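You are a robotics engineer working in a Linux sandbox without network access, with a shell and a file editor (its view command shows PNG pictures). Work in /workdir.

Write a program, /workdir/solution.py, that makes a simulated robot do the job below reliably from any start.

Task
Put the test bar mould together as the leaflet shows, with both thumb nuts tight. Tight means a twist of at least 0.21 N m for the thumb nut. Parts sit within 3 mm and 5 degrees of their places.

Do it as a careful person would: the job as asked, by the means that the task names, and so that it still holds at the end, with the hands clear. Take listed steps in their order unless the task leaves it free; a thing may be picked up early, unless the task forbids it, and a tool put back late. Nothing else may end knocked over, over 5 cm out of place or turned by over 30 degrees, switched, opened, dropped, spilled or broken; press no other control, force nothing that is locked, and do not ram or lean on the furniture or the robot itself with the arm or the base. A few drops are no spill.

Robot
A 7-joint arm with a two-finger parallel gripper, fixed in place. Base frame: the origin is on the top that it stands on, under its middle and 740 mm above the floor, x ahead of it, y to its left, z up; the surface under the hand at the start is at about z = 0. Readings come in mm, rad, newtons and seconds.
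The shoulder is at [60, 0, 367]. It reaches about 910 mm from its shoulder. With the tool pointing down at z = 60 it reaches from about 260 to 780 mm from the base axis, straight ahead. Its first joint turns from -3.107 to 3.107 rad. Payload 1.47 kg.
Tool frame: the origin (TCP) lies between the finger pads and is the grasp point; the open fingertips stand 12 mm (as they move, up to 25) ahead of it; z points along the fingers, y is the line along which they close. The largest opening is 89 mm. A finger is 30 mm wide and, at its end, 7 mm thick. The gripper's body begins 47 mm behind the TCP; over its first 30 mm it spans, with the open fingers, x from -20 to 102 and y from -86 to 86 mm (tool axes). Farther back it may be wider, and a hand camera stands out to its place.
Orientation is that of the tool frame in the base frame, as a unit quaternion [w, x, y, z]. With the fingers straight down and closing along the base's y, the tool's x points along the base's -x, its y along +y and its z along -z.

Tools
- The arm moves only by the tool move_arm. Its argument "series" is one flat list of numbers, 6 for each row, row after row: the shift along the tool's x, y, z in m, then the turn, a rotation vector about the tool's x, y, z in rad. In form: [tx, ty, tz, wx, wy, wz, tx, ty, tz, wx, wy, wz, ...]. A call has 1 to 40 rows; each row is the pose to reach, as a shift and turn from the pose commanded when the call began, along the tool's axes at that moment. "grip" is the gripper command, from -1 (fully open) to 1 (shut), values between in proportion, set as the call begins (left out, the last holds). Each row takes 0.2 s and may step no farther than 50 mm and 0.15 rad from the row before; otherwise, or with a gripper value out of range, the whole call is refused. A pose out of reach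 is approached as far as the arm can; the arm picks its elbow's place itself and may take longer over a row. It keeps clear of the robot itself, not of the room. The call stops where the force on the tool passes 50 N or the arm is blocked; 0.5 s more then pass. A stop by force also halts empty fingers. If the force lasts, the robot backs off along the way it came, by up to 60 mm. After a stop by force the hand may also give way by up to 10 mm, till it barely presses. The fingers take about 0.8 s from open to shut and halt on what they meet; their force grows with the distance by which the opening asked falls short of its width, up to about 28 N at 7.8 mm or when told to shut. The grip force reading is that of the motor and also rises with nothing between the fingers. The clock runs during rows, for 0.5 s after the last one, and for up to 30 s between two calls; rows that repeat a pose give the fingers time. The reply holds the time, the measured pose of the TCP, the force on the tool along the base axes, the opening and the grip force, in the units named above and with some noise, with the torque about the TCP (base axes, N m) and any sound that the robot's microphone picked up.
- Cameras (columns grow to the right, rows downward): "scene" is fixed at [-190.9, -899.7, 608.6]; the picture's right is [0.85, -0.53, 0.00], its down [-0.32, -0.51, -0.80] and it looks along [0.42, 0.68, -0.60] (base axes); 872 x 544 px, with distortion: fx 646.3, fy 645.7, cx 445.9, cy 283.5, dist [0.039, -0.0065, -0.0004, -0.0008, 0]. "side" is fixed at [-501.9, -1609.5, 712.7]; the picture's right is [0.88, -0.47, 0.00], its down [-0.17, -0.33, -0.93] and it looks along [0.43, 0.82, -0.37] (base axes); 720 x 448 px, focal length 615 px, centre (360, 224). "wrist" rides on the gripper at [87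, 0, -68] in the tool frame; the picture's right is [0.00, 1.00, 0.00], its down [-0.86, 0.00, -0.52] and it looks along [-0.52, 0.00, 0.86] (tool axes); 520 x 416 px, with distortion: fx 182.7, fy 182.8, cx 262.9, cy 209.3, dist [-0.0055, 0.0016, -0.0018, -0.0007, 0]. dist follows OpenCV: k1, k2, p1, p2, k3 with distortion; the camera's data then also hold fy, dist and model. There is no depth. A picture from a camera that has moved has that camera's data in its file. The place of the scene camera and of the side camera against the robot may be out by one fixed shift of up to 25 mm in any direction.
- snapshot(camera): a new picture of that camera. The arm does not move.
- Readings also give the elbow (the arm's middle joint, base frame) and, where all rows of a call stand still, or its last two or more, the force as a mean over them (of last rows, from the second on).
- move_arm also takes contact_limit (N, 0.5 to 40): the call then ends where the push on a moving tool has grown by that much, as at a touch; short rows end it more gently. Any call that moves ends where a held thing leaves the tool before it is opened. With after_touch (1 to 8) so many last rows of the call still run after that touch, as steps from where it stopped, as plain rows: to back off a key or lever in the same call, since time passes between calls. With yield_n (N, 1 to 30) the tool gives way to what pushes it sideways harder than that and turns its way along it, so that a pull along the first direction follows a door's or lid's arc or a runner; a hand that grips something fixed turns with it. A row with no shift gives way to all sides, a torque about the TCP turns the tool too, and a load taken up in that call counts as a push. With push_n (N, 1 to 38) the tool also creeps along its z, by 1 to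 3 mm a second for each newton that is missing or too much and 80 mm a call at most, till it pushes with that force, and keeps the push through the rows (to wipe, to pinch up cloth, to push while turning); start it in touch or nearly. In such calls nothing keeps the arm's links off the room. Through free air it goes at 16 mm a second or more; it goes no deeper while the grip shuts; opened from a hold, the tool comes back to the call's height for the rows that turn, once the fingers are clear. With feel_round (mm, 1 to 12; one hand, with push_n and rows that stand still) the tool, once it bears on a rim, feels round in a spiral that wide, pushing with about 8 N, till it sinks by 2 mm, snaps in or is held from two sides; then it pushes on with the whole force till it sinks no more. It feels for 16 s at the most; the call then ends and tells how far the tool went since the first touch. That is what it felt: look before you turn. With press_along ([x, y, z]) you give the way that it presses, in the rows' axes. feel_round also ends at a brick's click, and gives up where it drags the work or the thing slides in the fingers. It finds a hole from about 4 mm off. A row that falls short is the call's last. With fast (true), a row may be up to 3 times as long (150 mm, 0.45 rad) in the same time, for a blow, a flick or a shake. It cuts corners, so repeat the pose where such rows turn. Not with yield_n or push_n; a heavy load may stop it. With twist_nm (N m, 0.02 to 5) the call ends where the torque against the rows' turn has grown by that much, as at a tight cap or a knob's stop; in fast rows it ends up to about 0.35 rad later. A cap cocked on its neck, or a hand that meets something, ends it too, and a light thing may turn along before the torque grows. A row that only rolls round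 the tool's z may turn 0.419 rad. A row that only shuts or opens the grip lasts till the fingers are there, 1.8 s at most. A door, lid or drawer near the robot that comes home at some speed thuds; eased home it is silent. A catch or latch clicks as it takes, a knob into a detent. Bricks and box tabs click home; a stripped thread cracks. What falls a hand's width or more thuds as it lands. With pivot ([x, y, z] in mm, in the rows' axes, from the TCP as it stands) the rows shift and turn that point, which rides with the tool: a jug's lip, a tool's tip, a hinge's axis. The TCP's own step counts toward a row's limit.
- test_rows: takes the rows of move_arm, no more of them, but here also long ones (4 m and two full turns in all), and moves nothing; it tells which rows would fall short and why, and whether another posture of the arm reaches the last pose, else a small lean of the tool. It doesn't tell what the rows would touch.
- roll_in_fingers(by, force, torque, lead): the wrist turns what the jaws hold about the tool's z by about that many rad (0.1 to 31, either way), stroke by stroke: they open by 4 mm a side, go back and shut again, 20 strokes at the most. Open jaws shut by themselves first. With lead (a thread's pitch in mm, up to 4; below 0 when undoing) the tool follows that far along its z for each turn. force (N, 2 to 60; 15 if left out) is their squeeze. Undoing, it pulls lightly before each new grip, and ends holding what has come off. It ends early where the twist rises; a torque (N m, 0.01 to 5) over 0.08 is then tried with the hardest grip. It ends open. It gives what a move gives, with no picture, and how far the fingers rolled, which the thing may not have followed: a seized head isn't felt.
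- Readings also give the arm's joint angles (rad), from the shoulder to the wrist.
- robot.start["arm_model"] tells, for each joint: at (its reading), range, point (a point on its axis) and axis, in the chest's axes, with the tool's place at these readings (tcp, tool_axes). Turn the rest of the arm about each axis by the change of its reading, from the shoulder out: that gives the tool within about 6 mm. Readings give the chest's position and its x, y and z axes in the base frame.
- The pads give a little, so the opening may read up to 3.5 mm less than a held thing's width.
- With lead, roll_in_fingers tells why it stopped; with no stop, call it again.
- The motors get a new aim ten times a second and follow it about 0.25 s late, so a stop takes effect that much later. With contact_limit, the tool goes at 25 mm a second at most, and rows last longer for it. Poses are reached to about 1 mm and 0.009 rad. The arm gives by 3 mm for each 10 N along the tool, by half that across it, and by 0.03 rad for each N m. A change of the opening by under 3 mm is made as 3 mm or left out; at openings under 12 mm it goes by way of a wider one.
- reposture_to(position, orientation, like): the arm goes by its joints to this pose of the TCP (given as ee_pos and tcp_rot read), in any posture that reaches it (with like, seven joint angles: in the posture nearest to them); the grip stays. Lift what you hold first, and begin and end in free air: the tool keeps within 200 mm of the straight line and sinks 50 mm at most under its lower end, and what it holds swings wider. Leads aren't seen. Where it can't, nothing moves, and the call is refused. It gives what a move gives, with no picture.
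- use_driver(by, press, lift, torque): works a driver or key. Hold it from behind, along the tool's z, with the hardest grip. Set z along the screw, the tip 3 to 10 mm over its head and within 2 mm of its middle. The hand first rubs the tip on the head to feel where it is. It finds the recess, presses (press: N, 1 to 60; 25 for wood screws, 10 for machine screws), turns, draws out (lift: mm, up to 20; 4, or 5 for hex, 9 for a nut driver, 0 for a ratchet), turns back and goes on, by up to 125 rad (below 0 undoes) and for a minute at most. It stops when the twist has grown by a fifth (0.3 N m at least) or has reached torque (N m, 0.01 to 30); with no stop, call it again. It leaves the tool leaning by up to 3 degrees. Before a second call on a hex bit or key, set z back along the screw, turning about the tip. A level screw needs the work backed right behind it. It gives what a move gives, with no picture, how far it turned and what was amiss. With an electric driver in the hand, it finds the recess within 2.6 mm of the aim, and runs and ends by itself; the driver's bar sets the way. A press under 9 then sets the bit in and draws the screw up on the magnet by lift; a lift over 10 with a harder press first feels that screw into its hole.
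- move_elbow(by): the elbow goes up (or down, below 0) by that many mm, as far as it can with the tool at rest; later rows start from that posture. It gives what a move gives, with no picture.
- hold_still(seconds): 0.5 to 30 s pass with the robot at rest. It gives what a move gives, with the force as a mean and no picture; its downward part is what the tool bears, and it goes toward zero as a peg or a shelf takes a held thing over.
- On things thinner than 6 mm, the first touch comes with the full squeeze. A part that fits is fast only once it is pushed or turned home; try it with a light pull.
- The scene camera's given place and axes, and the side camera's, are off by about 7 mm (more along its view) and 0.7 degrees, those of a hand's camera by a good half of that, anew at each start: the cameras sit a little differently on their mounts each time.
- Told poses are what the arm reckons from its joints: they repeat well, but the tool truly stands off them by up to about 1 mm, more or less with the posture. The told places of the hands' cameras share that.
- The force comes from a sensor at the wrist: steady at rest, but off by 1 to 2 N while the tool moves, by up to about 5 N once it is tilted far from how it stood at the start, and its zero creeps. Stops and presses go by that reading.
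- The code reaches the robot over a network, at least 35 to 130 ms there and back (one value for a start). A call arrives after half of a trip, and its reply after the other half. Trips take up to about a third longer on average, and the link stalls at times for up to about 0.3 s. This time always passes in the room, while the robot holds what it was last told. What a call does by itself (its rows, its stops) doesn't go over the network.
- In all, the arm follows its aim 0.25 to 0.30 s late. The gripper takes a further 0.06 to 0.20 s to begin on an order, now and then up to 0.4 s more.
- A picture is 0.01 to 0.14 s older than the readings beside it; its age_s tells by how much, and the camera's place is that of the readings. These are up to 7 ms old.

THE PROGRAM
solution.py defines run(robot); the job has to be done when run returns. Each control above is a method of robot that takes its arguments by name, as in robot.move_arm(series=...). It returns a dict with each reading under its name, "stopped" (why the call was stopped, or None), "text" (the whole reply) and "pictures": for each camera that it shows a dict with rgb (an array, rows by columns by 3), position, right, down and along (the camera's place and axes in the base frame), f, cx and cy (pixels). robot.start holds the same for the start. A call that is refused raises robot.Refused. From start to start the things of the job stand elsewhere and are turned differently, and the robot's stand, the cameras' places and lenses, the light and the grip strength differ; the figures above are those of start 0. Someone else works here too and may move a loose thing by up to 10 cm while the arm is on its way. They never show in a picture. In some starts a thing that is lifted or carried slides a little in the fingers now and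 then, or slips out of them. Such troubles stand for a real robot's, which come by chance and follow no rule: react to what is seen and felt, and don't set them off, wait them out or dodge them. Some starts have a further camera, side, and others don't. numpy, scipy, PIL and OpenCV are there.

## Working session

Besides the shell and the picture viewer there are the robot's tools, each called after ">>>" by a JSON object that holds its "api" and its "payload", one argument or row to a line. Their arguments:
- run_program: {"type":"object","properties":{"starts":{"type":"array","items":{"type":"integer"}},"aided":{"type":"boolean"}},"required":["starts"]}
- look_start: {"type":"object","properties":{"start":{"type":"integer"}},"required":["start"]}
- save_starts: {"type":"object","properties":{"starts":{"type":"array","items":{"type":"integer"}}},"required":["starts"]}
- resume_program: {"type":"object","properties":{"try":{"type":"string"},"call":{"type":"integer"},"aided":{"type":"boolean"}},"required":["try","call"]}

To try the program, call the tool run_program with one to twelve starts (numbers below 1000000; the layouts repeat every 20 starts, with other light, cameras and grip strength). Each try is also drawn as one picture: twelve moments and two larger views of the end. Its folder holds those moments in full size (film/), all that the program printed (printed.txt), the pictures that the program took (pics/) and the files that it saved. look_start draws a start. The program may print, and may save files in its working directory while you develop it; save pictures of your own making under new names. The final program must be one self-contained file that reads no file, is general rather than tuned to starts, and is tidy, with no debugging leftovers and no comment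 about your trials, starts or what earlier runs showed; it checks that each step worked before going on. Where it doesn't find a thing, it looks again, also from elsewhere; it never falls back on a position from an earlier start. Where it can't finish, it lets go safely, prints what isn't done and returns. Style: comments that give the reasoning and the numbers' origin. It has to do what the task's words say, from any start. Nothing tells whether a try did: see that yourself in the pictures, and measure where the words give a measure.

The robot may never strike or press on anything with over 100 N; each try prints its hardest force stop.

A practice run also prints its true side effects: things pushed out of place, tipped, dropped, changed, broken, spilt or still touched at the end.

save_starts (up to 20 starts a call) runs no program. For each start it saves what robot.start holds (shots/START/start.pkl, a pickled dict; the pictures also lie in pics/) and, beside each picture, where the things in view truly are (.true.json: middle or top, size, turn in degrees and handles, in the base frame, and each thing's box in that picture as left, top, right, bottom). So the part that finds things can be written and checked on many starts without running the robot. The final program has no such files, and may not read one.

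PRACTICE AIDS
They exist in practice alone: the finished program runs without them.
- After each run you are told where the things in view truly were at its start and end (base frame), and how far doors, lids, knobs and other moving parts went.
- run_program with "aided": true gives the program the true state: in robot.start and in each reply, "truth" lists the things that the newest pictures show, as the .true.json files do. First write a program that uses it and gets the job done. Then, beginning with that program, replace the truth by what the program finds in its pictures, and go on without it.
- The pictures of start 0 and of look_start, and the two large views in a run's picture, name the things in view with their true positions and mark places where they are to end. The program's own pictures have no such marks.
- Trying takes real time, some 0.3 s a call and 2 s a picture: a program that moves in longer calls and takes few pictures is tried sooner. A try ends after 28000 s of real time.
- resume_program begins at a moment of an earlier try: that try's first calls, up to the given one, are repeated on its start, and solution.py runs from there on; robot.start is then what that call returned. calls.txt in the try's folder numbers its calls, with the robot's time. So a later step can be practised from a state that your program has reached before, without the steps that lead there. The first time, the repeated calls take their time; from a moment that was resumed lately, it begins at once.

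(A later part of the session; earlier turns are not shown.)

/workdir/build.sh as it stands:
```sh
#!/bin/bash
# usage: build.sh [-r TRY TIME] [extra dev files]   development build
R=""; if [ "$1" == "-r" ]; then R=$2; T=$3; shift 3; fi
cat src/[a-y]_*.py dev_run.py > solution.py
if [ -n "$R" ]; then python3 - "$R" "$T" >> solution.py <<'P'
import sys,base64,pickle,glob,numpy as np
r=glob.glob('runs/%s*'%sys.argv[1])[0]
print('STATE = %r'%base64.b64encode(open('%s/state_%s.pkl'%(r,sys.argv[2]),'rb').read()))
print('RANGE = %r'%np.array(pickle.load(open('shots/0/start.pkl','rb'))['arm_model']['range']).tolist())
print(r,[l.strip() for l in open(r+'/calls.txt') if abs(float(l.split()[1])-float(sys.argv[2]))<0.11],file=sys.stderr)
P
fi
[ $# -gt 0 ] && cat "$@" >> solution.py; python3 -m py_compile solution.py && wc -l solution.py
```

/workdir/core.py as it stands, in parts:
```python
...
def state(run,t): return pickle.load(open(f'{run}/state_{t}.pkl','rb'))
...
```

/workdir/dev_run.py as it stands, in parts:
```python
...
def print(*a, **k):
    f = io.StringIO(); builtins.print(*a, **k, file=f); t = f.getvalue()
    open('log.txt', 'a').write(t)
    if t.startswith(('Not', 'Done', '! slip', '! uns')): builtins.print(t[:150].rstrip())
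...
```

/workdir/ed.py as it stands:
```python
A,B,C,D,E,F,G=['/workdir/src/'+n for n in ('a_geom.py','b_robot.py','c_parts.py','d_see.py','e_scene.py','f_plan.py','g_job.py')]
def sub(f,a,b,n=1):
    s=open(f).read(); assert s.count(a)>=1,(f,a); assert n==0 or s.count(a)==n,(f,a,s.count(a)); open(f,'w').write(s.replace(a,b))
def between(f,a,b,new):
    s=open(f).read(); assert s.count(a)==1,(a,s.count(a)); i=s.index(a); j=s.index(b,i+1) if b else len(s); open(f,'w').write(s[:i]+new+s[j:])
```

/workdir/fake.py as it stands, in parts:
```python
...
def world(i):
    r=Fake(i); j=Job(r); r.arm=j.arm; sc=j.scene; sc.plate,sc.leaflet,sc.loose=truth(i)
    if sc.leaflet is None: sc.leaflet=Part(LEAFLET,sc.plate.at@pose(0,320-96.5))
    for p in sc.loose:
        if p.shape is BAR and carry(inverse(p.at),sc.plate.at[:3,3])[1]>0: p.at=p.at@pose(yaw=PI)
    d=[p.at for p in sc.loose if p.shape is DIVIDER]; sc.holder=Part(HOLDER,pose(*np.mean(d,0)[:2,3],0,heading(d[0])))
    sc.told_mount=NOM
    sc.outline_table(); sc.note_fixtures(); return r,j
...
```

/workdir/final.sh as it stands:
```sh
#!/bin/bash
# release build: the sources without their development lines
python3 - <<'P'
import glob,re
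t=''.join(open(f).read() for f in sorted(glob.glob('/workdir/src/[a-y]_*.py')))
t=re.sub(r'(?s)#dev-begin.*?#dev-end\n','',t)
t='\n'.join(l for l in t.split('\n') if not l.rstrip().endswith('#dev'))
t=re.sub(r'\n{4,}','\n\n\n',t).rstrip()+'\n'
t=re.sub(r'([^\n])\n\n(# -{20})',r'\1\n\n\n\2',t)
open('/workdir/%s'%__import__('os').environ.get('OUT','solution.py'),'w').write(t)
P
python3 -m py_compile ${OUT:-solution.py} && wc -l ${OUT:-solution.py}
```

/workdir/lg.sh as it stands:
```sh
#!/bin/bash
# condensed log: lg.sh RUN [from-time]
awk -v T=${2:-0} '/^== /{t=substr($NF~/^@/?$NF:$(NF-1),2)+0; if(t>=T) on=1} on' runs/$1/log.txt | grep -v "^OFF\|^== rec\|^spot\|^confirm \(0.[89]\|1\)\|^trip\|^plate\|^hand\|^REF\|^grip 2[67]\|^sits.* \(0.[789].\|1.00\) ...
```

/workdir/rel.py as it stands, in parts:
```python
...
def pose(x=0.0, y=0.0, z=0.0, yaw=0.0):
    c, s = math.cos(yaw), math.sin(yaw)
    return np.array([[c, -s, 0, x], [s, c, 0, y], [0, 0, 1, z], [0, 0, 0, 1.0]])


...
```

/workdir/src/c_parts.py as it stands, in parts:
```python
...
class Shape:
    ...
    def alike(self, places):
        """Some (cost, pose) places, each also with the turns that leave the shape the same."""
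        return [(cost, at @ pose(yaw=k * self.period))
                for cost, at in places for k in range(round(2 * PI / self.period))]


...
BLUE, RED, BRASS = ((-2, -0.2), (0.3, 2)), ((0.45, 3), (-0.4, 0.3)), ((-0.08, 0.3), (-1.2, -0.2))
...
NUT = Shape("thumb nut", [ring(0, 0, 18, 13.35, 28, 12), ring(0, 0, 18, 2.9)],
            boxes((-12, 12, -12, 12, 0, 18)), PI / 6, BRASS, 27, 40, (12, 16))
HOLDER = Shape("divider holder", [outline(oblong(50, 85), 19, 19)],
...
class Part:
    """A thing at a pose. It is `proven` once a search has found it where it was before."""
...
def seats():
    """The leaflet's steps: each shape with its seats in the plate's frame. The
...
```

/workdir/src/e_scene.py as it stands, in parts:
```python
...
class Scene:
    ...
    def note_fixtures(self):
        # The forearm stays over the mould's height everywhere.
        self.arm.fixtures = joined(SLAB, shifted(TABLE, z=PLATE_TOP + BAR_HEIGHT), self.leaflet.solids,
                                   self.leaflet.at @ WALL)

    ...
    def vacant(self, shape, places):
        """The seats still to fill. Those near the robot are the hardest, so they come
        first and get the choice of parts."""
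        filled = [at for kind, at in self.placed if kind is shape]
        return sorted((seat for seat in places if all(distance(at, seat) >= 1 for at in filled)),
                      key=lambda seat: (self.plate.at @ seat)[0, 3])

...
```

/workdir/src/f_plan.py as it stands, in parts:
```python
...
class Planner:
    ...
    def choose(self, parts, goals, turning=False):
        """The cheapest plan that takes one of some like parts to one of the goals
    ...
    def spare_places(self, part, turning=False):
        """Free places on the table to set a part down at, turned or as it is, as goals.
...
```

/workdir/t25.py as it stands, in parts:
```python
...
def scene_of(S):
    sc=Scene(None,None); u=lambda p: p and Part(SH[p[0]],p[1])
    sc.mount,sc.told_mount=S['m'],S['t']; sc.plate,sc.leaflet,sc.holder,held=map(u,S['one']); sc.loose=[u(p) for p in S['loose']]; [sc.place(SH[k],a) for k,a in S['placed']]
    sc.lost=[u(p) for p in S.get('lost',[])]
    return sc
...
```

>>> {"api": "run_program", "payload": {
  "starts": [172,173,174,175,176,177,178,179],
  "aided": true
}}

```text
start 172: the program ran to its end; ended at 2354 s after 1440 calls; force stops 0; side effects: none; picture: runs/053_start172/film.png
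truly, at the start (base frame, mm): slotted end bar middle [307.0, -80.0, 11.0], turned -80.0 degrees; clamp strap middle [228.0, 64.0, 5.0], turned -91.0 degrees; slotted end bar middle [267.0, 12.0, 11.0], turned -89.0 degrees; clamp strap middle [228.0, 156.0, 5.0], turned -113.0 degrees; divider strip middle [281.0, -464.0, 23.0], turned -89.0 degrees; divider strip middle [313.0, -464.0, 23.0], turned -89.0 degrees; divider strip middle [345.0, -463.0, 23.0], turned -89.0 degrees; divider strip middle [377.0, -463.0, 23.0], turned -89.0 degrees; divider strip middle [409.0, -463.0, 23.0], turned -89.0 degrees; stop block middle [74.0, -561.0, 19.0], turned -87.0 degrees; stop block middle [219.0, -478.0, 19.0], turned -116.0 degrees; stop block middle [206.0, -620.0, 19.0], turned -107.0 degrees; thumb nut middle [91.0, -696.0, 9.0], turned -118.0 degrees; thumb nut middle [334.0, -681.0, 9.0], turned -104.0 degrees; mould base plate middle [240.0, -250.0, 33.0], turned -90.0 degrees; divider holder middle [345.0, -463.0, 10.0], turned -89.0 degrees
truly, at the end (base frame, mm): slotted end bar middle [240.0, -327.0, 29.0], turned -90.0 degrees; clamp strap middle [240.0, -173.0, 45.0], turned 90.0 degrees; slotted end bar middle [240.0, -173.0, 29.0], turned 90.0 degrees; clamp strap middle [240.0, -327.0, 45.0], turned 90.0 degrees; divider strip middle [292.0, -251.0, 29.0], turned -90.0 degrees; divider strip middle [188.0, -251.0, 29.0], turned 90.0 degrees; divider strip middle [240.0, -251.0, 29.0], turned -90.0 degrees; divider strip middle [266.0, -250.0, 29.0], turned 90.0 degrees; divider strip middle [214.0, -251.0, 29.0], turned 90.0 degrees; stop block middle [200.0, -290.0, 37.0], turned 179.0 degrees; stop block middle [226.0, -265.0, 37.0],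 turned -90.0 degrees; stop block middle [252.0, -239.0, 37.0], turned 90.0 degrees; thumb nut middle [240.0, -327.0, 59.0], turned 34.0 degrees; thumb nut middle [240.0, -173.0, 59.0], turned 125.0 degrees; mould base plate middle [240.0, -250.0, 33.0], turned -90.0 degrees; divider holder middle [345.0, -464.0, 10.0], turned -89.0 degrees
! slip? move_arm 915.5 [ 133. -384.   27.] [ 134. -384.  113.] 0.0 ['heard: thud']
! slip? move_arm 1191.4 [ 232. -368.  153.] [ 232. -368.  153.] 32.5 ['heard: thud']
! slip? move_arm 1691.6 [475.  -0.  25.] [474.  -1.  79.] 0.0 []
Done: the mould is together and both thumb nuts are tight.

start 173: the program ran to its end; ended at 1872 s after 1198 calls; force stops 0; side effects: none; picture: runs/053_start173/film.png
truly, at the start (base frame, mm): slotted end bar middle [193.0, -182.0, 11.0], turned -100.0 degrees; clamp strap middle [197.0, -16.0, 5.0], turned -90.0 degrees; slotted end bar middle [197.0, -93.0, 11.0], turned -87.0 degrees; clamp strap middle [307.0, 50.0, 5.0], turned -82.0 degrees; divider strip middle [170.0, -560.0, 23.0], turned -88.0 degrees; divider strip middle [202.0, -559.0, 23.0], turned -88.0 degrees; divider strip middle [233.0, -558.0, 23.0], turned -88.0 degrees; divider strip middle [265.0, -557.0, 23.0], turned -88.0 degrees; divider strip middle [297.0, -556.0, 23.0], turned -88.0 degrees; stop block middle [66.0, -715.0, 19.0], turned -88.0 degrees; stop block middle [247.0, -696.0, 19.0], turned -87.0 degrees; stop block middle [405.0, -709.0, 19.0], turned -61.0 degrees; thumb nut middle [124.0, -712.0, 9.0], turned -86.0 degrees; thumb nut middle [166.0, -772.0, 9.0], turned -103.0 degrees; leaflet middle [468.0, -354.0, 133.0], turned -82.0 degrees; mould base plate middle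 [240.0, -350.0, 33.0], turned -90.0 degrees
truly, at the end (base frame, mm): slotted end bar middle [240.0, -273.0, 29.0], turned 90.0 degrees; clamp strap middle [241.0, -273.0, 45.0], turned -90.0 degrees; slotted end bar middle [240.0, -428.0, 29.0], turned -90.0 degrees; clamp strap middle [240.0, -428.0, 45.0], turned -90.0 degrees; divider strip middle [266.0, -349.0, 29.0], turned -90.0 degrees; divider strip middle [241.0, -350.0, 29.0], turned -90.0 degrees; divider strip middle [188.0, -351.0, 29.0], turned -90.0 degrees; divider strip middle [214.0, -351.0, 29.0], turned -90.0 degrees; divider strip middle [293.0, -351.0, 29.0], turned 90.0 degrees; stop block middle [201.0, -391.0, 37.0], turned 180.0 degrees; stop block middle [228.0, -365.0, 37.0], turned 1.0 degrees; stop block middle [254.0, -340.0, 37.0], turned 89.0 degrees; thumb nut middle [240.0, -427.0, 59.0], turned 90.0 degrees; thumb nut middle [240.0, -273.0, 59.0], turned 179.0 degrees; mould base plate middle [240.0, -350.0, 33.0], turned -90.0 degrees; leaflet middle [468.0, -354.0, 133.0], turned -82.0 degrees
! slip? move_arm 548.1 [ 105. -676.  146.] [ 106. -676.  146.] 32.5 ['heard: thud']
! slip? reposture_to 722.5 [  75. -425.  140.] [  75. -425.  140.] 0.0 ['heard: thud']
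! slip? move_arm 1250.5 [208. -16.  30.] [232. -16.  79.] 0.0 []
! slip? move_arm 1692.2 [ 273. -535.   46.] [ 272. -534.   98.] 0.0 []
Done: the mould is together and both thumb nuts are tight.

start 174: the program ran to its end; ended at 2099 s after 1063 calls; force stops 0; side effects: none; picture: runs/053_start174/film.png
truly, at the start (base frame, mm): slotted end bar middle [212.0, 110.0, 11.0], turned -85.0 degrees; clamp strap middle [107.0, 272.0, 5.0], turned -91.0 degrees; slotted end bar middle [334.0, 211.0, 11.0], turned -87.0 degrees; clamp strap middle [279.0, 382.0, 5.0], turned -71.0 degrees; divider strip middle [97.0, -271.0, 23.0], turned -107.0 degrees; divider strip middle [128.0, -280.0, 23.0], turned -107.0 degrees; divider strip middle [158.0, -289.0, 23.0], turned -107.0 degrees; divider strip middle [189.0, -299.0, 23.0], turned -107.0 degrees; divider strip middle [220.0, -308.0, 23.0], turned -107.0 degrees; stop block middle [258.0, -451.0, 19.0], turned -131.0 degrees; stop block middle [286.0, -330.0, 19.0], turned -93.0 degrees; stop block middle [301.0, -440.0, 19.0], turned -67.0 degrees; thumb nut middle [173.0, -459.0, 9.0], turned -99.0 degrees; thumb nut middle [348.0, -448.0, 9.0], turned -67.0 degrees; leaflet middle [471.0, -172.0, 133.0], turned -94.0 degrees; mould base plate middle [240.0, -50.0, 33.0], turned -90.0 degrees
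truly, at the end (base frame, mm): slotted end bar middle [240.0, 27.0, 29.0], turned 90.0 degrees; clamp strap middle [241.0, 27.0, 45.0], turned -90.0 degrees; slotted end bar middle [241.0, -128.0, 29.0], turned -90.0 degrees; clamp strap middle [241.0, -127.0, 45.0], turned -90.0 degrees; divider strip middle [188.0, -51.0, 29.0], turned -90.0 degrees; divider strip middle [214.0, -51.0, 29.0], turned -90.0 degrees; divider strip middle [240.0, -51.0, 29.0], turned -90.0 degrees; divider strip middle [267.0, -51.0, 29.0], turned -90.0 degrees; divider strip middle [292.0, -51.0, 29.0], turned 90.0 degrees; stop block middle [227.0, -66.0, 37.0], turned -180.0 degrees; stop block middle [201.0, -90.0, 37.0], turned -3.0 degrees; stop block middle [253.0, -41.0, 37.0], turned -90.0 degrees; thumb nut middle [255.0, -96.0, 43.0], turned -62.0 degrees; thumb nut middle [348.0, -448.0, 9.0], turned -67.0 degrees; mould base plate middle [240.0, -50.0, 33.0], turned -90.0 degrees; leaflet middle [475.0, -173.0, 133.0], turned -96.0 degrees
Not done: the thumb nuts (it went wrong twelve times).

start 175: the program ran to its end; ended at 3619 s after 2410 calls; force stops 1, the hardest at 54 N; side effects: mould nut1 on the floor; picture: runs/053_start175/film.png
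truly, at the start (base frame, mm): slotted end bar middle [289.0, 28.0, 11.0], turned -86.0 degrees; clamp strap middle [211.0, 178.0, 5.0], turned -94.0 degrees; slotted end bar middle [264.0, 99.0, 11.0], turned -78.0 degrees; clamp strap middle [177.0, 266.0, 5.0], turned -105.0 degrees; divider strip middle [301.0, -404.0, 23.0], turned -58.0 degrees; divider strip middle [328.0, -387.0, 23.0], turned -58.0 degrees; divider strip middle [355.0, -370.0, 23.0], turned -58.0 degrees; divider strip middle [382.0, -352.0, 23.0], turned -58.0 degrees; divider strip middle [409.0, -335.0, 23.0], turned -58.0 degrees; stop block middle [158.0, -504.0, 19.0], turned -115.0 degrees; stop block middle [231.0, -529.0, 19.0], turned -95.0 degrees; stop block middle [202.0, -470.0, 19.0], turned -110.0 degrees; thumb nut middle [189.0, -566.0, 9.0], turned -103.0 degrees; thumb nut middle [297.0, -606.0, 9.0], turned -53.0 degrees; leaflet middle [589.0, -107.0, 133.0], turned -90.0 degrees; mould base plate middle [240.0, -150.0, 33.0], turned -90.0 degrees
truly, at the end (base frame, mm): slotted end bar middle [240.0, -73.0, 29.0], turned 89.0 degrees; clamp strap middle [237.0, -227.0, 45.0], turned 89.0 degrees; slotted end bar middle [237.0, -227.0, 29.0], turned -91.0 degrees; clamp strap middle [239.0, -73.0, 45.0], turned -91.0 degrees; divider strip middle [291.0, -150.0, 29.0], turned -91.0 degrees; divider strip middle [186.0, -148.0, 29.0], turned -91.0 degrees; divider strip middle [212.0, -149.0, 29.0], turned -91.0 degrees; divider strip middle [239.0, -150.0, 29.0], turned -91.0 degrees; divider strip middle [264.0, -150.0, 29.0], turned -91.0 degrees; stop block middle [225.0, -164.0, 37.0], turned -2.0 degrees; stop block middle [198.0, -189.0, 37.0], turned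 -91.0 degrees; stop block middle [251.0, -140.0, 37.0], turned -1.0 degrees; thumb nut middle [236.0, -226.0, 59.0], turned 105.0 degrees; thumb nut middle [365.0, -704.0, -728.0], turned -164.0 degrees
! slip? move_arm 198.9 [271.  27.  31.] [272.  27. 106.] 0.0 []
! slip? move_arm 551.6 [ 249. -479.  153.] [ 250. -479.  153.] 32.5 ['heard: thud']
! slip? move_arm 1459.8 [ 332. -506.  124.] [ 332. -506.  121.] 40.8 ['heard: thud, thud, thud']
Not done: the thumb nuts (it went wrong twelve times).

start 176: the program ran to its end; ended at 1730 s after 1007 calls; force stops 0; side effects: none; picture: runs/053_start176/film.png
truly, at the start (base frame, mm): slotted end bar middle [186.0, 210.0, 11.0], turned -100.0 degrees; clamp strap middle [244.0, 368.0, 5.0], turned -84.0 degrees; slotted end bar middle [173.0, 302.0, 11.0], turned -87.0 degrees; clamp strap middle [125.0, 461.0, 5.0], turned -80.0 degrees; divider strip middle [208.0, -174.0, 23.0], turned -80.0 degrees; divider strip middle [239.0, -168.0, 23.0], turned -80.0 degrees; divider strip middle [271.0, -162.0, 23.0], turned -80.0 degrees; divider strip middle [302.0, -157.0, 23.0], turned -80.0 degrees; divider strip middle [334.0, -151.0, 23.0], turned -80.0 degrees; stop block middle [75.0, -310.0, 19.0], turned -69.0 degrees; stop block middle [302.0, -260.0, 19.0], turned -110.0 degrees; stop block middle [196.0, -326.0, 19.0], turned -114.0 degrees; thumb nut middle [139.0, -250.0, 9.0], turned -84.0 degrees; thumb nut middle [143.0, -376.0, 9.0], turned -71.0 degrees; leaflet middle [571.0, -70.0, 133.0], turned -98.0 degrees; divider holder middle [271.0, -162.0, 10.0], turned -80.0 degrees
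truly, at the end (base frame, mm): slotted end bar middle [238.0, 127.0, 29.0], turned 90.0 degrees; clamp strap middle [239.0, -27.0, 45.0], turned -89.0 degrees; slotted end bar middle [239.0, -27.0, 29.0], turned -89.0 degrees; clamp strap middle [238.0, 127.0, 45.0], turned -89.0 degrees; divider strip middle [291.0, 51.0, 29.0], turned 91.0 degrees; divider strip middle [265.0, 50.0, 29.0], turned 90.0 degrees; divider strip middle [213.0, 50.0, 29.0], turned 91.0 degrees; divider strip middle [239.0, 51.0, 29.0], turned 90.0 degrees; divider strip middle [187.0, 50.0, 29.0], turned 91.0 degrees; stop block middle [226.0, 35.0, 37.0], turned 0.0 degrees; stop block middle [201.0, 9.0, 37.0], turned 0.0 degrees; stop block middle [252.0, 60.0, 37.0], turned -90.0 degrees; thumb nut middle [239.0, 127.0, 59.0], turned 3.0 degrees; thumb nut middle [240.0, -27.0, 59.0], turned 17.0 degrees; mould base plate middle [239.0, 50.0, 33.0], turned -90.0 degrees; divider holder middle [271.0, -162.0, 10.0], turned -80.0 degrees
! slip? move_arm 1415.4 [242. 129.  97.] [242. 130. 102.] 0.0 []
Done: the mould is together and both thumb nuts are tight.

start 177: the program ran to its end; ended at 1826 s after 1017 calls; force stops 0; side effects: none; picture: runs/053_start177/film.png
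truly, at the start (base frame, mm): slotted end bar middle [241.0, 296.0, 11.0], turned -97.0 degrees; clamp strap middle [239.0, 465.0, 5.0], turned -97.0 degrees; slotted end bar middle [235.0, 386.0, 11.0], turned -101.0 degrees; clamp strap middle [110.0, 551.0, 5.0], turned -80.0 degrees; divider strip middle [175.0, -78.0, 23.0], turned -72.0 degrees; divider strip middle [206.0, -68.0, 23.0], turned -72.0 degrees; divider strip middle [236.0, -58.0, 23.0], turned -72.0 degrees; divider strip middle [266.0, -48.0, 23.0], turned -72.0 degrees; divider strip middle [297.0, -38.0, 23.0], turned -72.0 degrees; stop block middle [83.0, -157.0, 19.0], turned -128.0 degrees; stop block middle [241.0, -202.0, 19.0], turned -91.0 degrees; stop block middle [287.0, -175.0, 19.0], turned -93.0 degrees; thumb nut middle [74.0, -269.0, 9.0], turned -125.0 degrees; thumb nut middle [259.0, -248.0, 9.0], turned -91.0 degrees; mould base plate middle [240.0, 150.0, 33.0], turned -90.0 degrees
truly, at the end (base frame, mm): slotted end bar middle [239.0, 228.0, 29.0], turned 90.0 degrees; clamp strap middle [240.0, 227.0, 45.0], turned 90.0 degrees; slotted end bar middle [239.0, 72.0, 29.0], turned -90.0 degrees; clamp strap middle [239.0, 73.0, 45.0], turned -90.0 degrees; divider strip middle [291.0, 149.0, 29.0], turned 90.0 degrees; divider strip middle [266.0, 151.0, 29.0], turned 90.0 degrees; divider strip middle [213.0, 151.0, 29.0], turned 90.0 degrees; divider strip middle [240.0, 149.0, 29.0], turned 90.0 degrees; divider strip middle [188.0, 150.0, 29.0], turned 90.0 degrees; stop block middle [253.0, 161.0, 37.0], turned 89.0 degrees; stop block middle [201.0, 110.0, 37.0], turned -90.0 degrees; stop block middle [227.0, 135.0, 37.0], turned -90.0 degrees; thumb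 nut middle [240.0, 227.0, 59.0], turned -55.0 degrees; thumb nut middle [240.0, 73.0, 59.0], turned -51.0 degrees; mould base plate middle [240.0, 150.0, 33.0], turned -90.0 degrees; leaflet middle [495.0, 130.0, 133.0], turned -81.0 degrees
! slip? move_arm 1087.4 [ 293. -113.  146.] [ 293. -113.  146.] 32.4 ['heard: thud']
Done: the mould is together and both thumb nuts are tight.

start 178: the program ran to its end; ended at 1475 s after 985 calls; force stops 0; side effects: none; picture: runs/053_start178/film.png
truly, at the start (base frame, mm): slotted end bar middle [235.0, -92.0, 11.0], turned -96.0 degrees; clamp strap middle [264.0, 77.0, 5.0], turned -95.0 degrees; slotted end bar middle [285.0, 9.0, 11.0], turned -94.0 degrees; clamp strap middle [234.0, 144.0, 5.0], turned -86.0 degrees; divider strip middle [136.0, -499.0, 23.0], turned -79.0 degrees; divider strip middle [167.0, -493.0, 23.0], turned -79.0 degrees; divider strip middle [199.0, -486.0, 23.0], turned -79.0 degrees; divider strip middle [230.0, -480.0, 23.0], turned -79.0 degrees; divider strip middle [262.0, -474.0, 23.0], turned -79.0 degrees; stop block middle [153.0, -601.0, 19.0], turned -89.0 degrees; stop block middle [236.0, -637.0, 19.0], turned -118.0 degrees; stop block middle [193.0, -630.0, 19.0], turned -112.0 degrees; thumb nut middle [179.0, -687.0, 9.0], turned -80.0 degrees; thumb nut middle [377.0, -561.0, 9.0], turned -86.0 degrees; mould base plate middle [240.0, -250.0, 33.0], turned -90.0 degrees; leaflet middle [535.0, -298.0, 133.0], turned -86.0 degrees
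truly, at the end (base frame, mm): slotted end bar middle [240.0, -328.0, 29.0], turned -90.0 degrees; clamp strap middle [241.0, -174.0, 45.0], turned -90.0 degrees; slotted end bar middle [240.0, -173.0, 29.0], turned 89.0 degrees; clamp strap middle [240.0, -328.0, 45.0], turned -90.0 degrees; divider strip middle [188.0, -251.0, 29.0], turned 90.0 degrees; divider strip middle [266.0, -251.0, 29.0], turned -90.0 degrees; divider strip middle [241.0, -251.0, 29.0], turned -90.0 degrees; divider strip middle [292.0, -251.0, 29.0], turned -90.0 degrees; divider strip middle [214.0, -250.0, 29.0], turned -90.0 degrees; stop block middle [227.0, -266.0, 37.0], turned 0.0 degrees; stop block middle [253.0, -241.0, 37.0], turned 90.0 degrees; stop block middle [201.0, -291.0, 37.0], turned 90.0 degrees; thumb nut middle [240.0, -327.0, 59.0], turned -177.0 degrees; thumb nut middle [240.0, -173.0, 59.0], turned 176.0 degrees; mould base plate middle [240.0, -250.0, 33.0], turned -90.0 degrees; divider holder middle [199.0, -486.0, 10.0], turned -79.0 degrees
Done: the mould is together and both thumb nuts are tight.

start 179: the program ran to its end; ended at 1496 s after 957 calls; force stops 0; side effects: none; picture: runs/053_start179/film.png
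truly, at the start (base frame, mm): slotted end bar middle [636.0, -307.0, 11.0], turned 147.0 degrees; clamp strap middle [785.0, -387.0, 5.0], turned 134.0 degrees; slotted end bar middle [777.0, -284.0, 11.0], turned 120.0 degrees; clamp strap middle [654.0, -540.0, 5.0], turned 104.0 degrees; divider strip middle [395.0, 57.0, 23.0], turned 155.0 degrees; divider strip middle [382.0, 28.0, 23.0], turned 155.0 degrees; divider strip middle [369.0, -1.0, 23.0], turned 155.0 degrees; divider strip middle [355.0, -30.0, 23.0], turned 155.0 degrees; divider strip middle [342.0, -59.0, 23.0], turned 155.0 degrees; stop block middle [429.0, 129.0, 19.0], turned 160.0 degrees; stop block middle [205.0, 46.0, 19.0], turned 147.0 degrees; stop block middle [288.0, -107.0, 19.0], turned 117.0 degrees; thumb nut middle [229.0, 163.0, 9.0], turned 136.0 degrees; thumb nut middle [293.0, 174.0, 9.0], turned 108.0 degrees; divider holder middle [369.0, -1.0, 10.0], turned 155.0 degrees
truly, at the end (base frame, mm): slotted end bar middle [447.0, -150.0, 29.0], turned 135.0 degrees; clamp strap middle [557.0, -260.0, 45.0], turned -45.0 degrees; slotted end bar middle [557.0, -260.0, 29.0], turned -45.0 degrees; clamp strap middle [448.0, -151.0, 45.0], turned -45.0 degrees; divider strip middle [539.0, -168.0, 29.0], turned 135.0 degrees; divider strip middle [521.0, -187.0, 29.0], turned 135.0 degrees; divider strip middle [503.0, -206.0, 29.0], turned -45.0 degrees; divider strip middle [483.0, -224.0, 29.0], turned -45.0 degrees; divider strip middle [466.0, -243.0, 29.0], turned 135.0 degrees; stop block middle [500.0, -221.0, 37.0], turned -135.0 degrees; stop block middle [502.0, -150.0, 37.0], turned 135.0 degrees; stop block middle [500.0, -186.0, 37.0], turned -45.0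 degrees; thumb nut middle [557.0, -260.0, 59.0], turned -97.0 degrees; thumb nut middle [448.0, -151.0, 59.0], turned -158.0 degrees; mould base plate middle [502.0, -205.0, 33.0], turned 135.0 degrees; leaflet middle [329.0, -379.0, 133.0], turned 131.0 degrees
Done: the mould is together and both thumb nuts are tight.
```

```bash
cd /workdir && ./final.sh; W=190 ./lg.sh 053_start174 | sed 's/AIM[^|]*|//' | awk '/== thumb nut/{f=1} f' | head -60; grep -n "leaflet\|OFF\|SHORT" runs/053_start174/log.txt | head
```

```text
2272 solution.py
== thumb nut @1533.3 
plan 2.2 thumb nut (172.1,-461.9,0.0|-70.0) [1.84 0 -32.78|0 -0.150 0] (77.0,0.0,56.0|60.0) 0
grip 25.9 [0.2 0.5 0.3] [-0.10 -0.29 0.90|0.001 0.001 0.001]
inject thumb nut [0 0] [254. -94.  85.] in plate [43. 15.]
TA: the part has left the fingers
== setback @1566.1 
! dropped thumb nut [253. -95.  85.]
recognise thumb nut [253. -95.] 3 [('33', 'umb nut', '0.93', '[254.08 -96.16 34.00|-0 0 0.016]')]
  true [([255, -96, 43], -62, 0)] found [254. -96.  43.]
drag (254.1,-96.2,34.0|0.9) [2.20 -3.88 46.18|1.450 -2.378 0.294] [11. 11.]
confirm 0 0 [0 0 0.00|0 0 0] 1
lost thumb nut (254.1,-96.2,34.0|0.9) 0 0
TA: a part is no longer where it was
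== setback @1614.2 
recognise thumb nut [254. -96.] 3 [('33', 'umb nut', '0.89', '[254.23 -96.24 34.06|-0 0 -0.065]')]
  true [([255, -96, 43], -62, 0)] found [254. -96.  43.]
drag (254.2,-96.2,34.1|-3.7) [2.52 -4.03 46.18|1.548 -2.323 0.314] [11. 11.]
confirm 0 0 [0 0 0.00|0 0 0] 1
lost thumb nut (254.2,-96.2,34.1|-3.7) 0 0
TA: a part is no longer where it was
== setback @1658.5 
recognise thumb nut [254. -96.] 3 [('37', 'umb nut', '0.91', '[254.17 -96.10 34.11|-0 0 0.208]')]
  true [([255, -96, 43], -62, 0)] found [254. -96.  43.]
drag (254.2,-96.1,34.1|11.9) [1.50 -3.43 46.18|1.210 -2.493 0.245] [-14.   6.]
confirm 0 0 [0 0 -0.00|-0 -0 -0] 1
lost thumb nut (254.2,-96.1,34.1|11.9) 0 0
TA: a part is no longer where it was
== setback @1701.6 
recognise thumb nut [254. -96.] 3 [('31', 'umb nut', '0.87', '[254.25 -96.00 33.93|-0 0 -0.039]')]
  true [([255, -96, 43], -62, 0)] found [254. -96.  43.]
drag (254.2,-96.0,33.9|-2.2) [2.42 -3.99 46.18|1.518 -2.340 0.308] [11. 11.]
confirm 0 0 [0 0 -0.00|-0 -0 0] 1
lost thumb nut (254.2,-96.0,33.9|-2.2) 0 0
TA: a part is no longer where it was
== setback @1755.7 
recognise thumb nut [254. -96.] 3 [('34', 'umb nut', '0.90', '[254.30 -95.93 34.01|-0 0 0.375]')]
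  true [([255, -96, 43], -62, 0)] found [254. -96.  43.]
drag (254.3,-95.9,34.0|21.5) [7.43 2.94 46.18|-2.748 -1.062 -0.557] [-14.   6.]
confirm 0 0 [0 0 0.00|-0 -0 0] 1
lost thumb nut (254.3,-95.9,34.0|21.5) 0 0
TA: a part is no longer where it was
== setback @1807.9 
recognise thumb nut [254. -96.] 3 [('41', 'umb nut', '0.94', '[254.16 -96.18 33.75|-0 0 0.327]')]
  true [([255, -96, 43], -62, 0)] found [254. -96.  43.]
drag (254.2,-96.2,33.8|18.8) [7.30 3.08 46.18|-2.716 -1.122 -0.551] [-14.   6.]
confirm 0 0 [0 0 0.00|-0 0 0] 1
lost thumb nut (254.2,-96.2,33.8|18.8) 0 0
TA: a part is no longer where it was
== setback @1855.8 
recognise thumb nut [254. -96.] 3 [('40', 'umb nut', '0.93', '[254.38 -96.08 34.03|-0 0 0.310]')]
  true [([255, -96, 43], -62, 0)] found [254. -96.  43.]
drag (254.4,-96.1,34.0|17.7) [7.24 3.14 46.18|-2.703 -1.146 -0.548] [ 6. 14.]
confirm 0 0 [0 0 0.00|-0 -0 0] 1
lost thumb nut (254.4,-96.1,34.0|17.7) 0 0
TA: a part is no longer where it was
== setback @1907.5 
recognise thumb nut [254. -96.] 3 [('37', 'umb nut', '0.91', '[254.32 -95.96 33.74|-0 0 0.442]')]
  true [([255, -96, 43], -62, 0)] found [254. -96.  43.]
drag (254.3,-96.0,33.7|25.3) [-3.42 -2.71 46.18|0.907 -2.605 0.184] [-14.   6.]
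confirm 0 0 [0 0 0.00|0 0 -0] 1
2:spot leaflet 1 0.83 0.31
3:OFF [-0.68 -0.04 -0.47  2.43 -0.03  0.74 -1.14] like [-1.16 -0.02  0.06  2.42  0.    0.75  1.53] got [-0.69 -0.03 -0.4   2.42 -0.01  0.75  1.54] [ 250. -364.  215.] [ 250. -364.  215.]
34:OFF [-0.28 -0.16 -0.3   2.96 -0.29  0.48  2.83] like [ 0.21 -0.01 -0.4   2.83 -1.25  0.11  1.73] got [-0.11 -0.   -0.08  2.83 -1.23  0.1   1.71] [387. -16. 122.] [387. -16. 122.]
38:OFF [ 0.2   0.1  -0.27  2.68 -2.83 -0.39  1.3 ] like [-0.19  0.04 -0.08  2.73 -2.86 -0.32  1.91] got [ 0.18  0.04 -0.46  2.74 -2.81 -0.32  1.84] [267. -15. 119.] [267. -15. 119.]
39:OFF [ 0.18  0.04 -0.46  2.74 -2.81 -0.32  1.84] like [-0.51 -0.02  0.06  2.78 -2.88 -0.26  2.45] got [ 0.11 -0.03 -0.53  2.78 -2.94 -0.25  2.53] [261. -58. 119.] [261. -58. 119.]
41:AIM bar 1 [-0.06 -0.37 -0.65] | OFF [ 0.11 -0.03 -0.53  2.78 -2.94 -0.25  2.53] like [ 0.6   0.01 -0.94  2.81 -2.9  -0.25  2.57] got [ 0.16  0.01 -0.48  2.8  -2.93 -0.24  2.61] [246. -34. 109.] [246. -34. 109.]
58:OFF [-0.74 -0.03 -0.51  2.81 -0.8   0.23 -0.62] like [-0.4  -0.02 -0.77  2.81 -1.1   0.12 -0.93] got [-0.7  -0.01 -0.48  2.81 -1.08  0.12 -0.95] [ 232. -301.  134.] [ 232. -301.  133.]
59:OFF [-0.7  -0.01 -0.48  2.81 -1.08  0.12 -0.95] like [-0.25  0.   -0.86  2.8  -1.37  0.02 -1.24] got [-0.66  0.   -0.44  2.8  -1.36  0.02 -1.26] [ 273. -268.  133.] [ 274. -267.  132.]
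60:OFF [-0.66  0.   -0.44  2.8  -1.36  0.02 -1.26] like [-0.1   0.02 -0.93  2.8  -1.63 -0.08 -1.54] got [-0.62  0.02 -0.41  2.8  -1.64 -0.07 -1.54] [ 299. -222.  130.] [ 300. -222.  130.]
61:OFF [-0.62  0.02 -0.41  2.8  -1.64 -0.07 -1.54] like [ 0.05  0.04 -1.01  2.79 -1.9  -0.18 -1.83] got [-0.36  0.04 -0.58  2.76 -2.02 -0.17 -1.69] [ 306. -170.  126.] [ 306. -169.  126.]
```

```bash
cd /workdir && W=190 ./lg.sh 053_start175 | sed 's/AIM[^|]*|//' | awk '/== thumb nut/{f=1} f' | head -40;  W=190 ./lg.sh 053_start175 | sed 's/AIM[^|]*|//' | grep -n -B8 -A3 "caught\|SHORT\|OFF" | head -70; W=190 ./lg.sh 053_start176 1380 | sed 's/AIM[^|]*|//' | head -24
```

```text
== thumb nut @1140.0 
plan 2.1 thumb nut (189.0,-566.9,-0.0|-160.0) [0 0 -30.82|0 0 0] (77.0,0.0,56.0|60.0) 0
inject thumb nut [0 0] [ 278. -215.   93.] in plate [65. 39.]
TA: the part has left the fingers
== setback @1170.7 
! dropped thumb nut [ 279. -215.   93.]
recognise thumb nut [ 279. -215.] 3 [('37', 'its rim', '0.91', '[280.15 -183.78 33.52|-0 -0 -1.559]')]
  true [([279, -184, 46], 0, 90)] found [ 280. -181.   47.]
plan 4.7 thumb nut on its rim (280.1,-183.8,33.5|-89.3) [-21.49 0 -35.53|0 1.000 0] (261.8,-89.6,9.0|-67.5) 0
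confirm 0.59 56 [-0.59 -0.32 -0.00|0 0 0.006] 1
confirm 0.72 54 [-0.14 -0.09 -0.93|0 0.001 -0.009] 1
recognise thumb nut [ 150. -425.] 3 [('45', 'umb nut', '0.96', '[150.45 -425.55 0.26|-0 0 -1.600]')]
  true [([150, -426, 9], 24, 0)] found [ 150. -426.    9.]
plan 2.1 thumb nut (150.5,-425.5,0.0|-151.7) [0 0 -30.82|0 0 0] (77.0,0.0,56.0|60.0) 0
grip 28.0 [ 0.2  0.4 -1.6] [0.05 -0.74 0.13|-0.003 0 0.002]
 hand [0.27 -0.45 0.29|0 0.008 0] 1.00 32 plate [0.73 0.68 0.99|-0.002 -0.001 0.003] 0.89 252
 down 7.0 feel -12.8 : the force on the tool passed its in short -12.8 [0.3 1.5 0.5] [-1.41 -0.24 -12.85|0.004 0.009 0.003] True
== tighten @1315.3 
stroke -1.8 (239.8,-226.8,77.8|89.9) (239.8,-226.8,77.8|-70.5)
grip 28.0 [-2.4  0.2 -0.7] 0 roll 36.4 (236.4,-225.9,77.9|-70.8) [-2.6  1.4 -2.6] -0.03 None -0.03
== thumb nut @1439.5 
plan 2.8 thumb nut (297.2,-607.2,0.0|90.1) [3.28 0 -34.14|0 -0.300 0] (-77.0,0.0,56.0|90.0) 0
inject thumb nut [0.12 0.63] [ 317. -496.   97.] in plate [346.  77.]
! slip? move_arm 1459.8 [ 332. -506.  124.] [ 332. -506.  121.] 40.8 ['heard: thud, thud, thud']
TA: the part has left the fingers
== setback @1461.0 
! dropped thumb nut [ 334. -507.   88.]
recognise thumb nut [ 334. -507.] 3 []
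  true [([365, -704, -728], -164, 47)] found []
recognise thumb nut [ 334. -507.] 3 []
  true [([365, -704, -728], -164, 47)] found []
glimpse thumb nut [-66. 318.  55.]
recognise thumb nut [-66. 318.] 3 []
  true [([365, -704, -728], -164, 47)] found []
glimpse thumb nut [ -31. -178.   55.]
recognise thumb nut [ -31. -178.] 3 []
  true [([365, -704, -728], -164, 47)] found []
TA: no thumb nut was found
== setback @1645.7 
recognise thumb nut [ 334. -507.] 3 []
== setback @1415.4 
! dropped thumb nut [240. 128.  69.]
recognise thumb nut [240. 128.] 3 [('29', 'umb nut', '0.90', '[240.01 126.70 56.88|0 0 0.380]')]
  true [([240, 127, 65], 41, 0)] found [240. 127.  66.]
== tighten @1432.0 
stroke -0.1 (239.6,126.2,77.8|-150.0) (239.6,126.2,77.8|49.6)
grip 25.6 [ 0.2 -3.   2.4] -0.01 roll 11.2 (239.7,127.3,78.8|49.3) [ 0.7 -0.6 -0.1] 0 None 0.00
== thumb nut @1578.4 
plan 2.8 thumb nut (327.2,-130.1,12.4|-57.4) [3.28 0 -34.14|0 -0.300 0] (77.0,0.0,56.0|90.0) 0
 hand [-0.16 -0.27 -0.22|-0 -0.017 -0] 1.00 33 plate [-0.19 -0.88 1.17|-0.001 -0.001 0.010] 0.84 255
 down 7.7 feel -2.7 : it sank and bears again, or is h in short -2.7 [ 1.3 -1.1 -0.4] [-2.33 -0.32 -2.68|0.004 -0.003 -0.004] True
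== tighten @1608.5 
stroke 1.3 (239.7,-27.8,77.8|150.0) (239.7,-27.8,77.8|-10.4)
Done: the mould is together and both thumb nuts are tight.
```

```bash
cd /workdir && python - <<'E'
from ed import *
sub(C,'''PI / 6, BRASS, 27, 40, (12, 16))''','''PI / 6, BRASS, 27, 40, (12, 16, 9), (5, 9))''')
E
./build.sh >/dev/null; cat core.py | head -30; ls runs/053_start174/pics | tail -5; ls runs/053_start174 | head -20; cat > t63.py <<'E'
from fake import *
from t25 import scene_of
run,t,w=sys.argv[1],float(sys.argv[2]),int(sys.argv[3])
S=state('runs/'+run,t)
for x,y in ((46,15),(46,39),(46,-13),(30,13),(15,13),(0,39),(-46,13),(-30,-13),(-10,-13),(10,-39),(-46,-39),(-46,39),(20,39),(-28,13)):
    r,j=world(w); sc=scene_of(S); sc.robot=r; sc.arm=j.arm; j.scene=j.planner.scene=sc; j.arm.table=S['table']; sc.note_fixtures()
    sc.lost=[]; p=Part(NUT,sc.plate.at@pose(x,y,34,0.3)); sc.loose.append(p); P=j.planner
    seat=sc.vacant(NUT,dict(seats())[NUT])[0]; goals=NUT.alike([(2,pose(z=6)@seat)])
    t0=time.time(); print(x,y,end=' ')
    a=P.choose([p],goals)
    b=a or P.choose([p],P.spare_places(p))
    print(' ',a is not None,b is not None,round(time.time()-t0))
E
ls runs/053_start174 | grep state_15; python t63.py 053_start174 1566.1 14
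```

```text
import glob,pickle
for _f in sorted(glob.glob('/workdir/src/[a-y]_*.py')): exec(compile(open(_f).read(),_f,'exec'))
np.set_printoptions(precision=3,suppress=True,linewidth=170)
def overlay(view,parts,others=None,sc=2,crop=None):
    im=cv2.resize(view.rgb[:,:,::-1],None,fx=sc,fy=sc,interpolation=cv2.INTER_CUBIC)
    m=cv2.resize(view.clear,None,fx=sc,fy=sc,interpolation=cv2.INTER_NEAREST)
    cs,_=cv2.findContours(m,cv2.RETR_LIST,cv2.CHAIN_APPROX_NONE); cv2.drawContours(im,cs,-1,(255,0,255),1)
    for p in parts:
        o=joined(solids_of(q for q in parts if q is not p),boxes() if others is None else others)
        pl,f,n,w=view.edges(p,1.5,o); at=view.pixels(carry(p.at,pl)); ok=(np.abs(((at-f)*n).sum(1))<1)&(w>.3)
        for u,k in zip(at,ok): cv2.circle(im,tuple(int(round(x*16)) for x in (u+.5)*sc-.5),16,(0,255,0) if k else (0,0,255),-1,cv2.LINE_AA,4)
    if crop: im=im[crop[1]*sc:crop[3]*sc,crop[0]*sc:crop[2]*sc]
    return im
import json,os
NOM=np.eye(4); NOM[:3,:3]=np.array([[0,1,0],[-0.8563,0,-0.5165],[-0.5165,0,0.8563]]).T; NOM[:3,3]=[86.6,0,-68]
def load_view(png,opening=89,mount=None):
    p=json.load(open(png[:-4]+'.json')); p['rgb']=cv2.imread(png)[:,:,::-1].copy(); v=View(p)
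    if mount is not None: v.eye=v.told@mount
    if 'wrist' in png: v.mask_hand(v.told@inverse(NOM),opening)
    return v
def wrist_files(run): return sorted(glob.glob(run+'/pics/*_wrist.png'),key=lambda f:int(os.path.basename(f).split('_')[0]))[1:]
def show(a): return '(%.1f,%.1f,%.1f|%.1f)'%(*a[:3,3],math.degrees(heading(a)))
NAMES={'slotted end bar':BAR,'clamp strap':STRAP,'divider strip':DIVIDER,'stop block':BLOCK,'thumb nut':NUT}
PLATES={1:(240,150,-90),5:(550,-240,180),7:(240,50,-90),9:(240,-150,-90),10:(240,-200,-90),15:(240,-150,-90)}
def truth(i):
    T={}
    for c in ['scene','wrist','side']:
        for t in json.load(open(f'/workdir/shots/{i%20}/pics/000_{c}.true.json'))['things']: T[(t['name'],tuple(t['centre']))]=t
    P=[];plate=leaf=None
    for t in T.values():
983_wrist.png
992_wrist.json
992_wrist.png
997_wrist.json
997_wrist.png
calls.txt
film
film.png
log.txt
pics
printed.txt
rec_1009.4.pkl
rec_1084.5.pkl
rec_111.3.pkl
rec_1166.2.pkl
rec_1428.8.pkl
rec_1578.0.pkl
rec_1633.6.pkl
rec_1673.8.pkl
rec_1717.2.pkl
rec_1773.8.pkl
rec_1825.6.pkl
rec_1873.6.pkl
rec_1925.4.pkl
rec_1973.3.pkl
state_1523.3.pkl
state_1533.3.pkl
state_1566.1.pkl
state_1578.0.pkl
46 15 plan 9.2 thumb nut (254.1,-97.0,34.0|-72.9) [-2.39 0.00 -37.97|0.000 -0.500 0.000] (77.0,0.0,56.0|60.0) 0
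  True True 27
46 39 plan 7.4 thumb nut (278.1,-97.0,34.0|-102.9) [-2.39 0.00 -37.97|0.000 -0.500 0.000] (77.0,0.0,56.0|60.0) 0
  True True 21
46 -13   False False 27
30 13 plan 9.2 thumb nut (252.1,-81.0,34.0|107.1) [-2.99 0.00 -37.14|0.000 -0.300 0.000] (77.0,0.0,56.0|30.0) 0
  True True 26
15 13 plan 15.8 thumb nut (252.1,-66.0,34.0|-42.9) [17.68 0.00 -36.18|0.000 -0.900 0.000] (77.0,0.0,56.0|30.0) 0
  True True 32
0 39 plan 4.4 thumb nut (278.1,-51.0,34.0|-12.9) [1.59 0.00 -35.78|0.000 -0.150 0.000] (77.0,0.0,56.0|60.0) 0
  True True 21
-46 13 plan 8.3 thumb nut (252.2,-5.0,34.0|-72.9) [7.61 0.00 -37.97|0.000 -0.500 0.000] (77.0,0.0,56.0|90.0) 0
  True True 33
-30 -13 plan 6.3 thumb nut (226.2,-20.9,34.0|-72.9) [2.61 0.00 -37.97|0.000 -0.500 0.000] (77.0,0.0,56.0|30.0) 0
  True True 26
-10 -13 plan 10.6 thumb nut (226.2,-40.9,34.0|-42.9) [-6.39 0.00 -37.97|0.000 -0.500 0.000] (77.0,0.0,56.0|60.0) 0
  True True 25
10 -39 plan 8.6 thumb nut (200.1,-60.9,34.0|-42.9) [-2.39 0.00 -37.97|0.000 -0.500 0.000] (77.0,0.0,56.0|60.0) 0
  True True 24
-46 -39 plan 13.9 thumb nut (200.2,-4.9,34.0|107.1) [-13.68 0.00 -36.18|0.000 0.900 0.000] (77.0,0.0,56.0|180.0) 0
  True True 29
-46 39 plan 7.5 thumb nut (278.2,-5.0,34.0|77.1) [-2.39 0.00 -37.97|0.000 -0.500 0.000] (77.0,0.0,56.0|60.0) 0
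  True True 22
20 39 plan 4.1 thumb nut (278.1,-71.0,34.0|-42.9) [1.59 0.00 -35.78|0.000 -0.150 0.000] (77.0,0.0,56.0|60.0) 0
  True True 13
-28 13 plan 8.1 thumb nut (252.2,-23.0,34.0|-72.9) [-2.39 0.00 -37.97|0.000 -0.500 0.000] (77.0,0.0,56.0|60.0) 0
  True True 26
```

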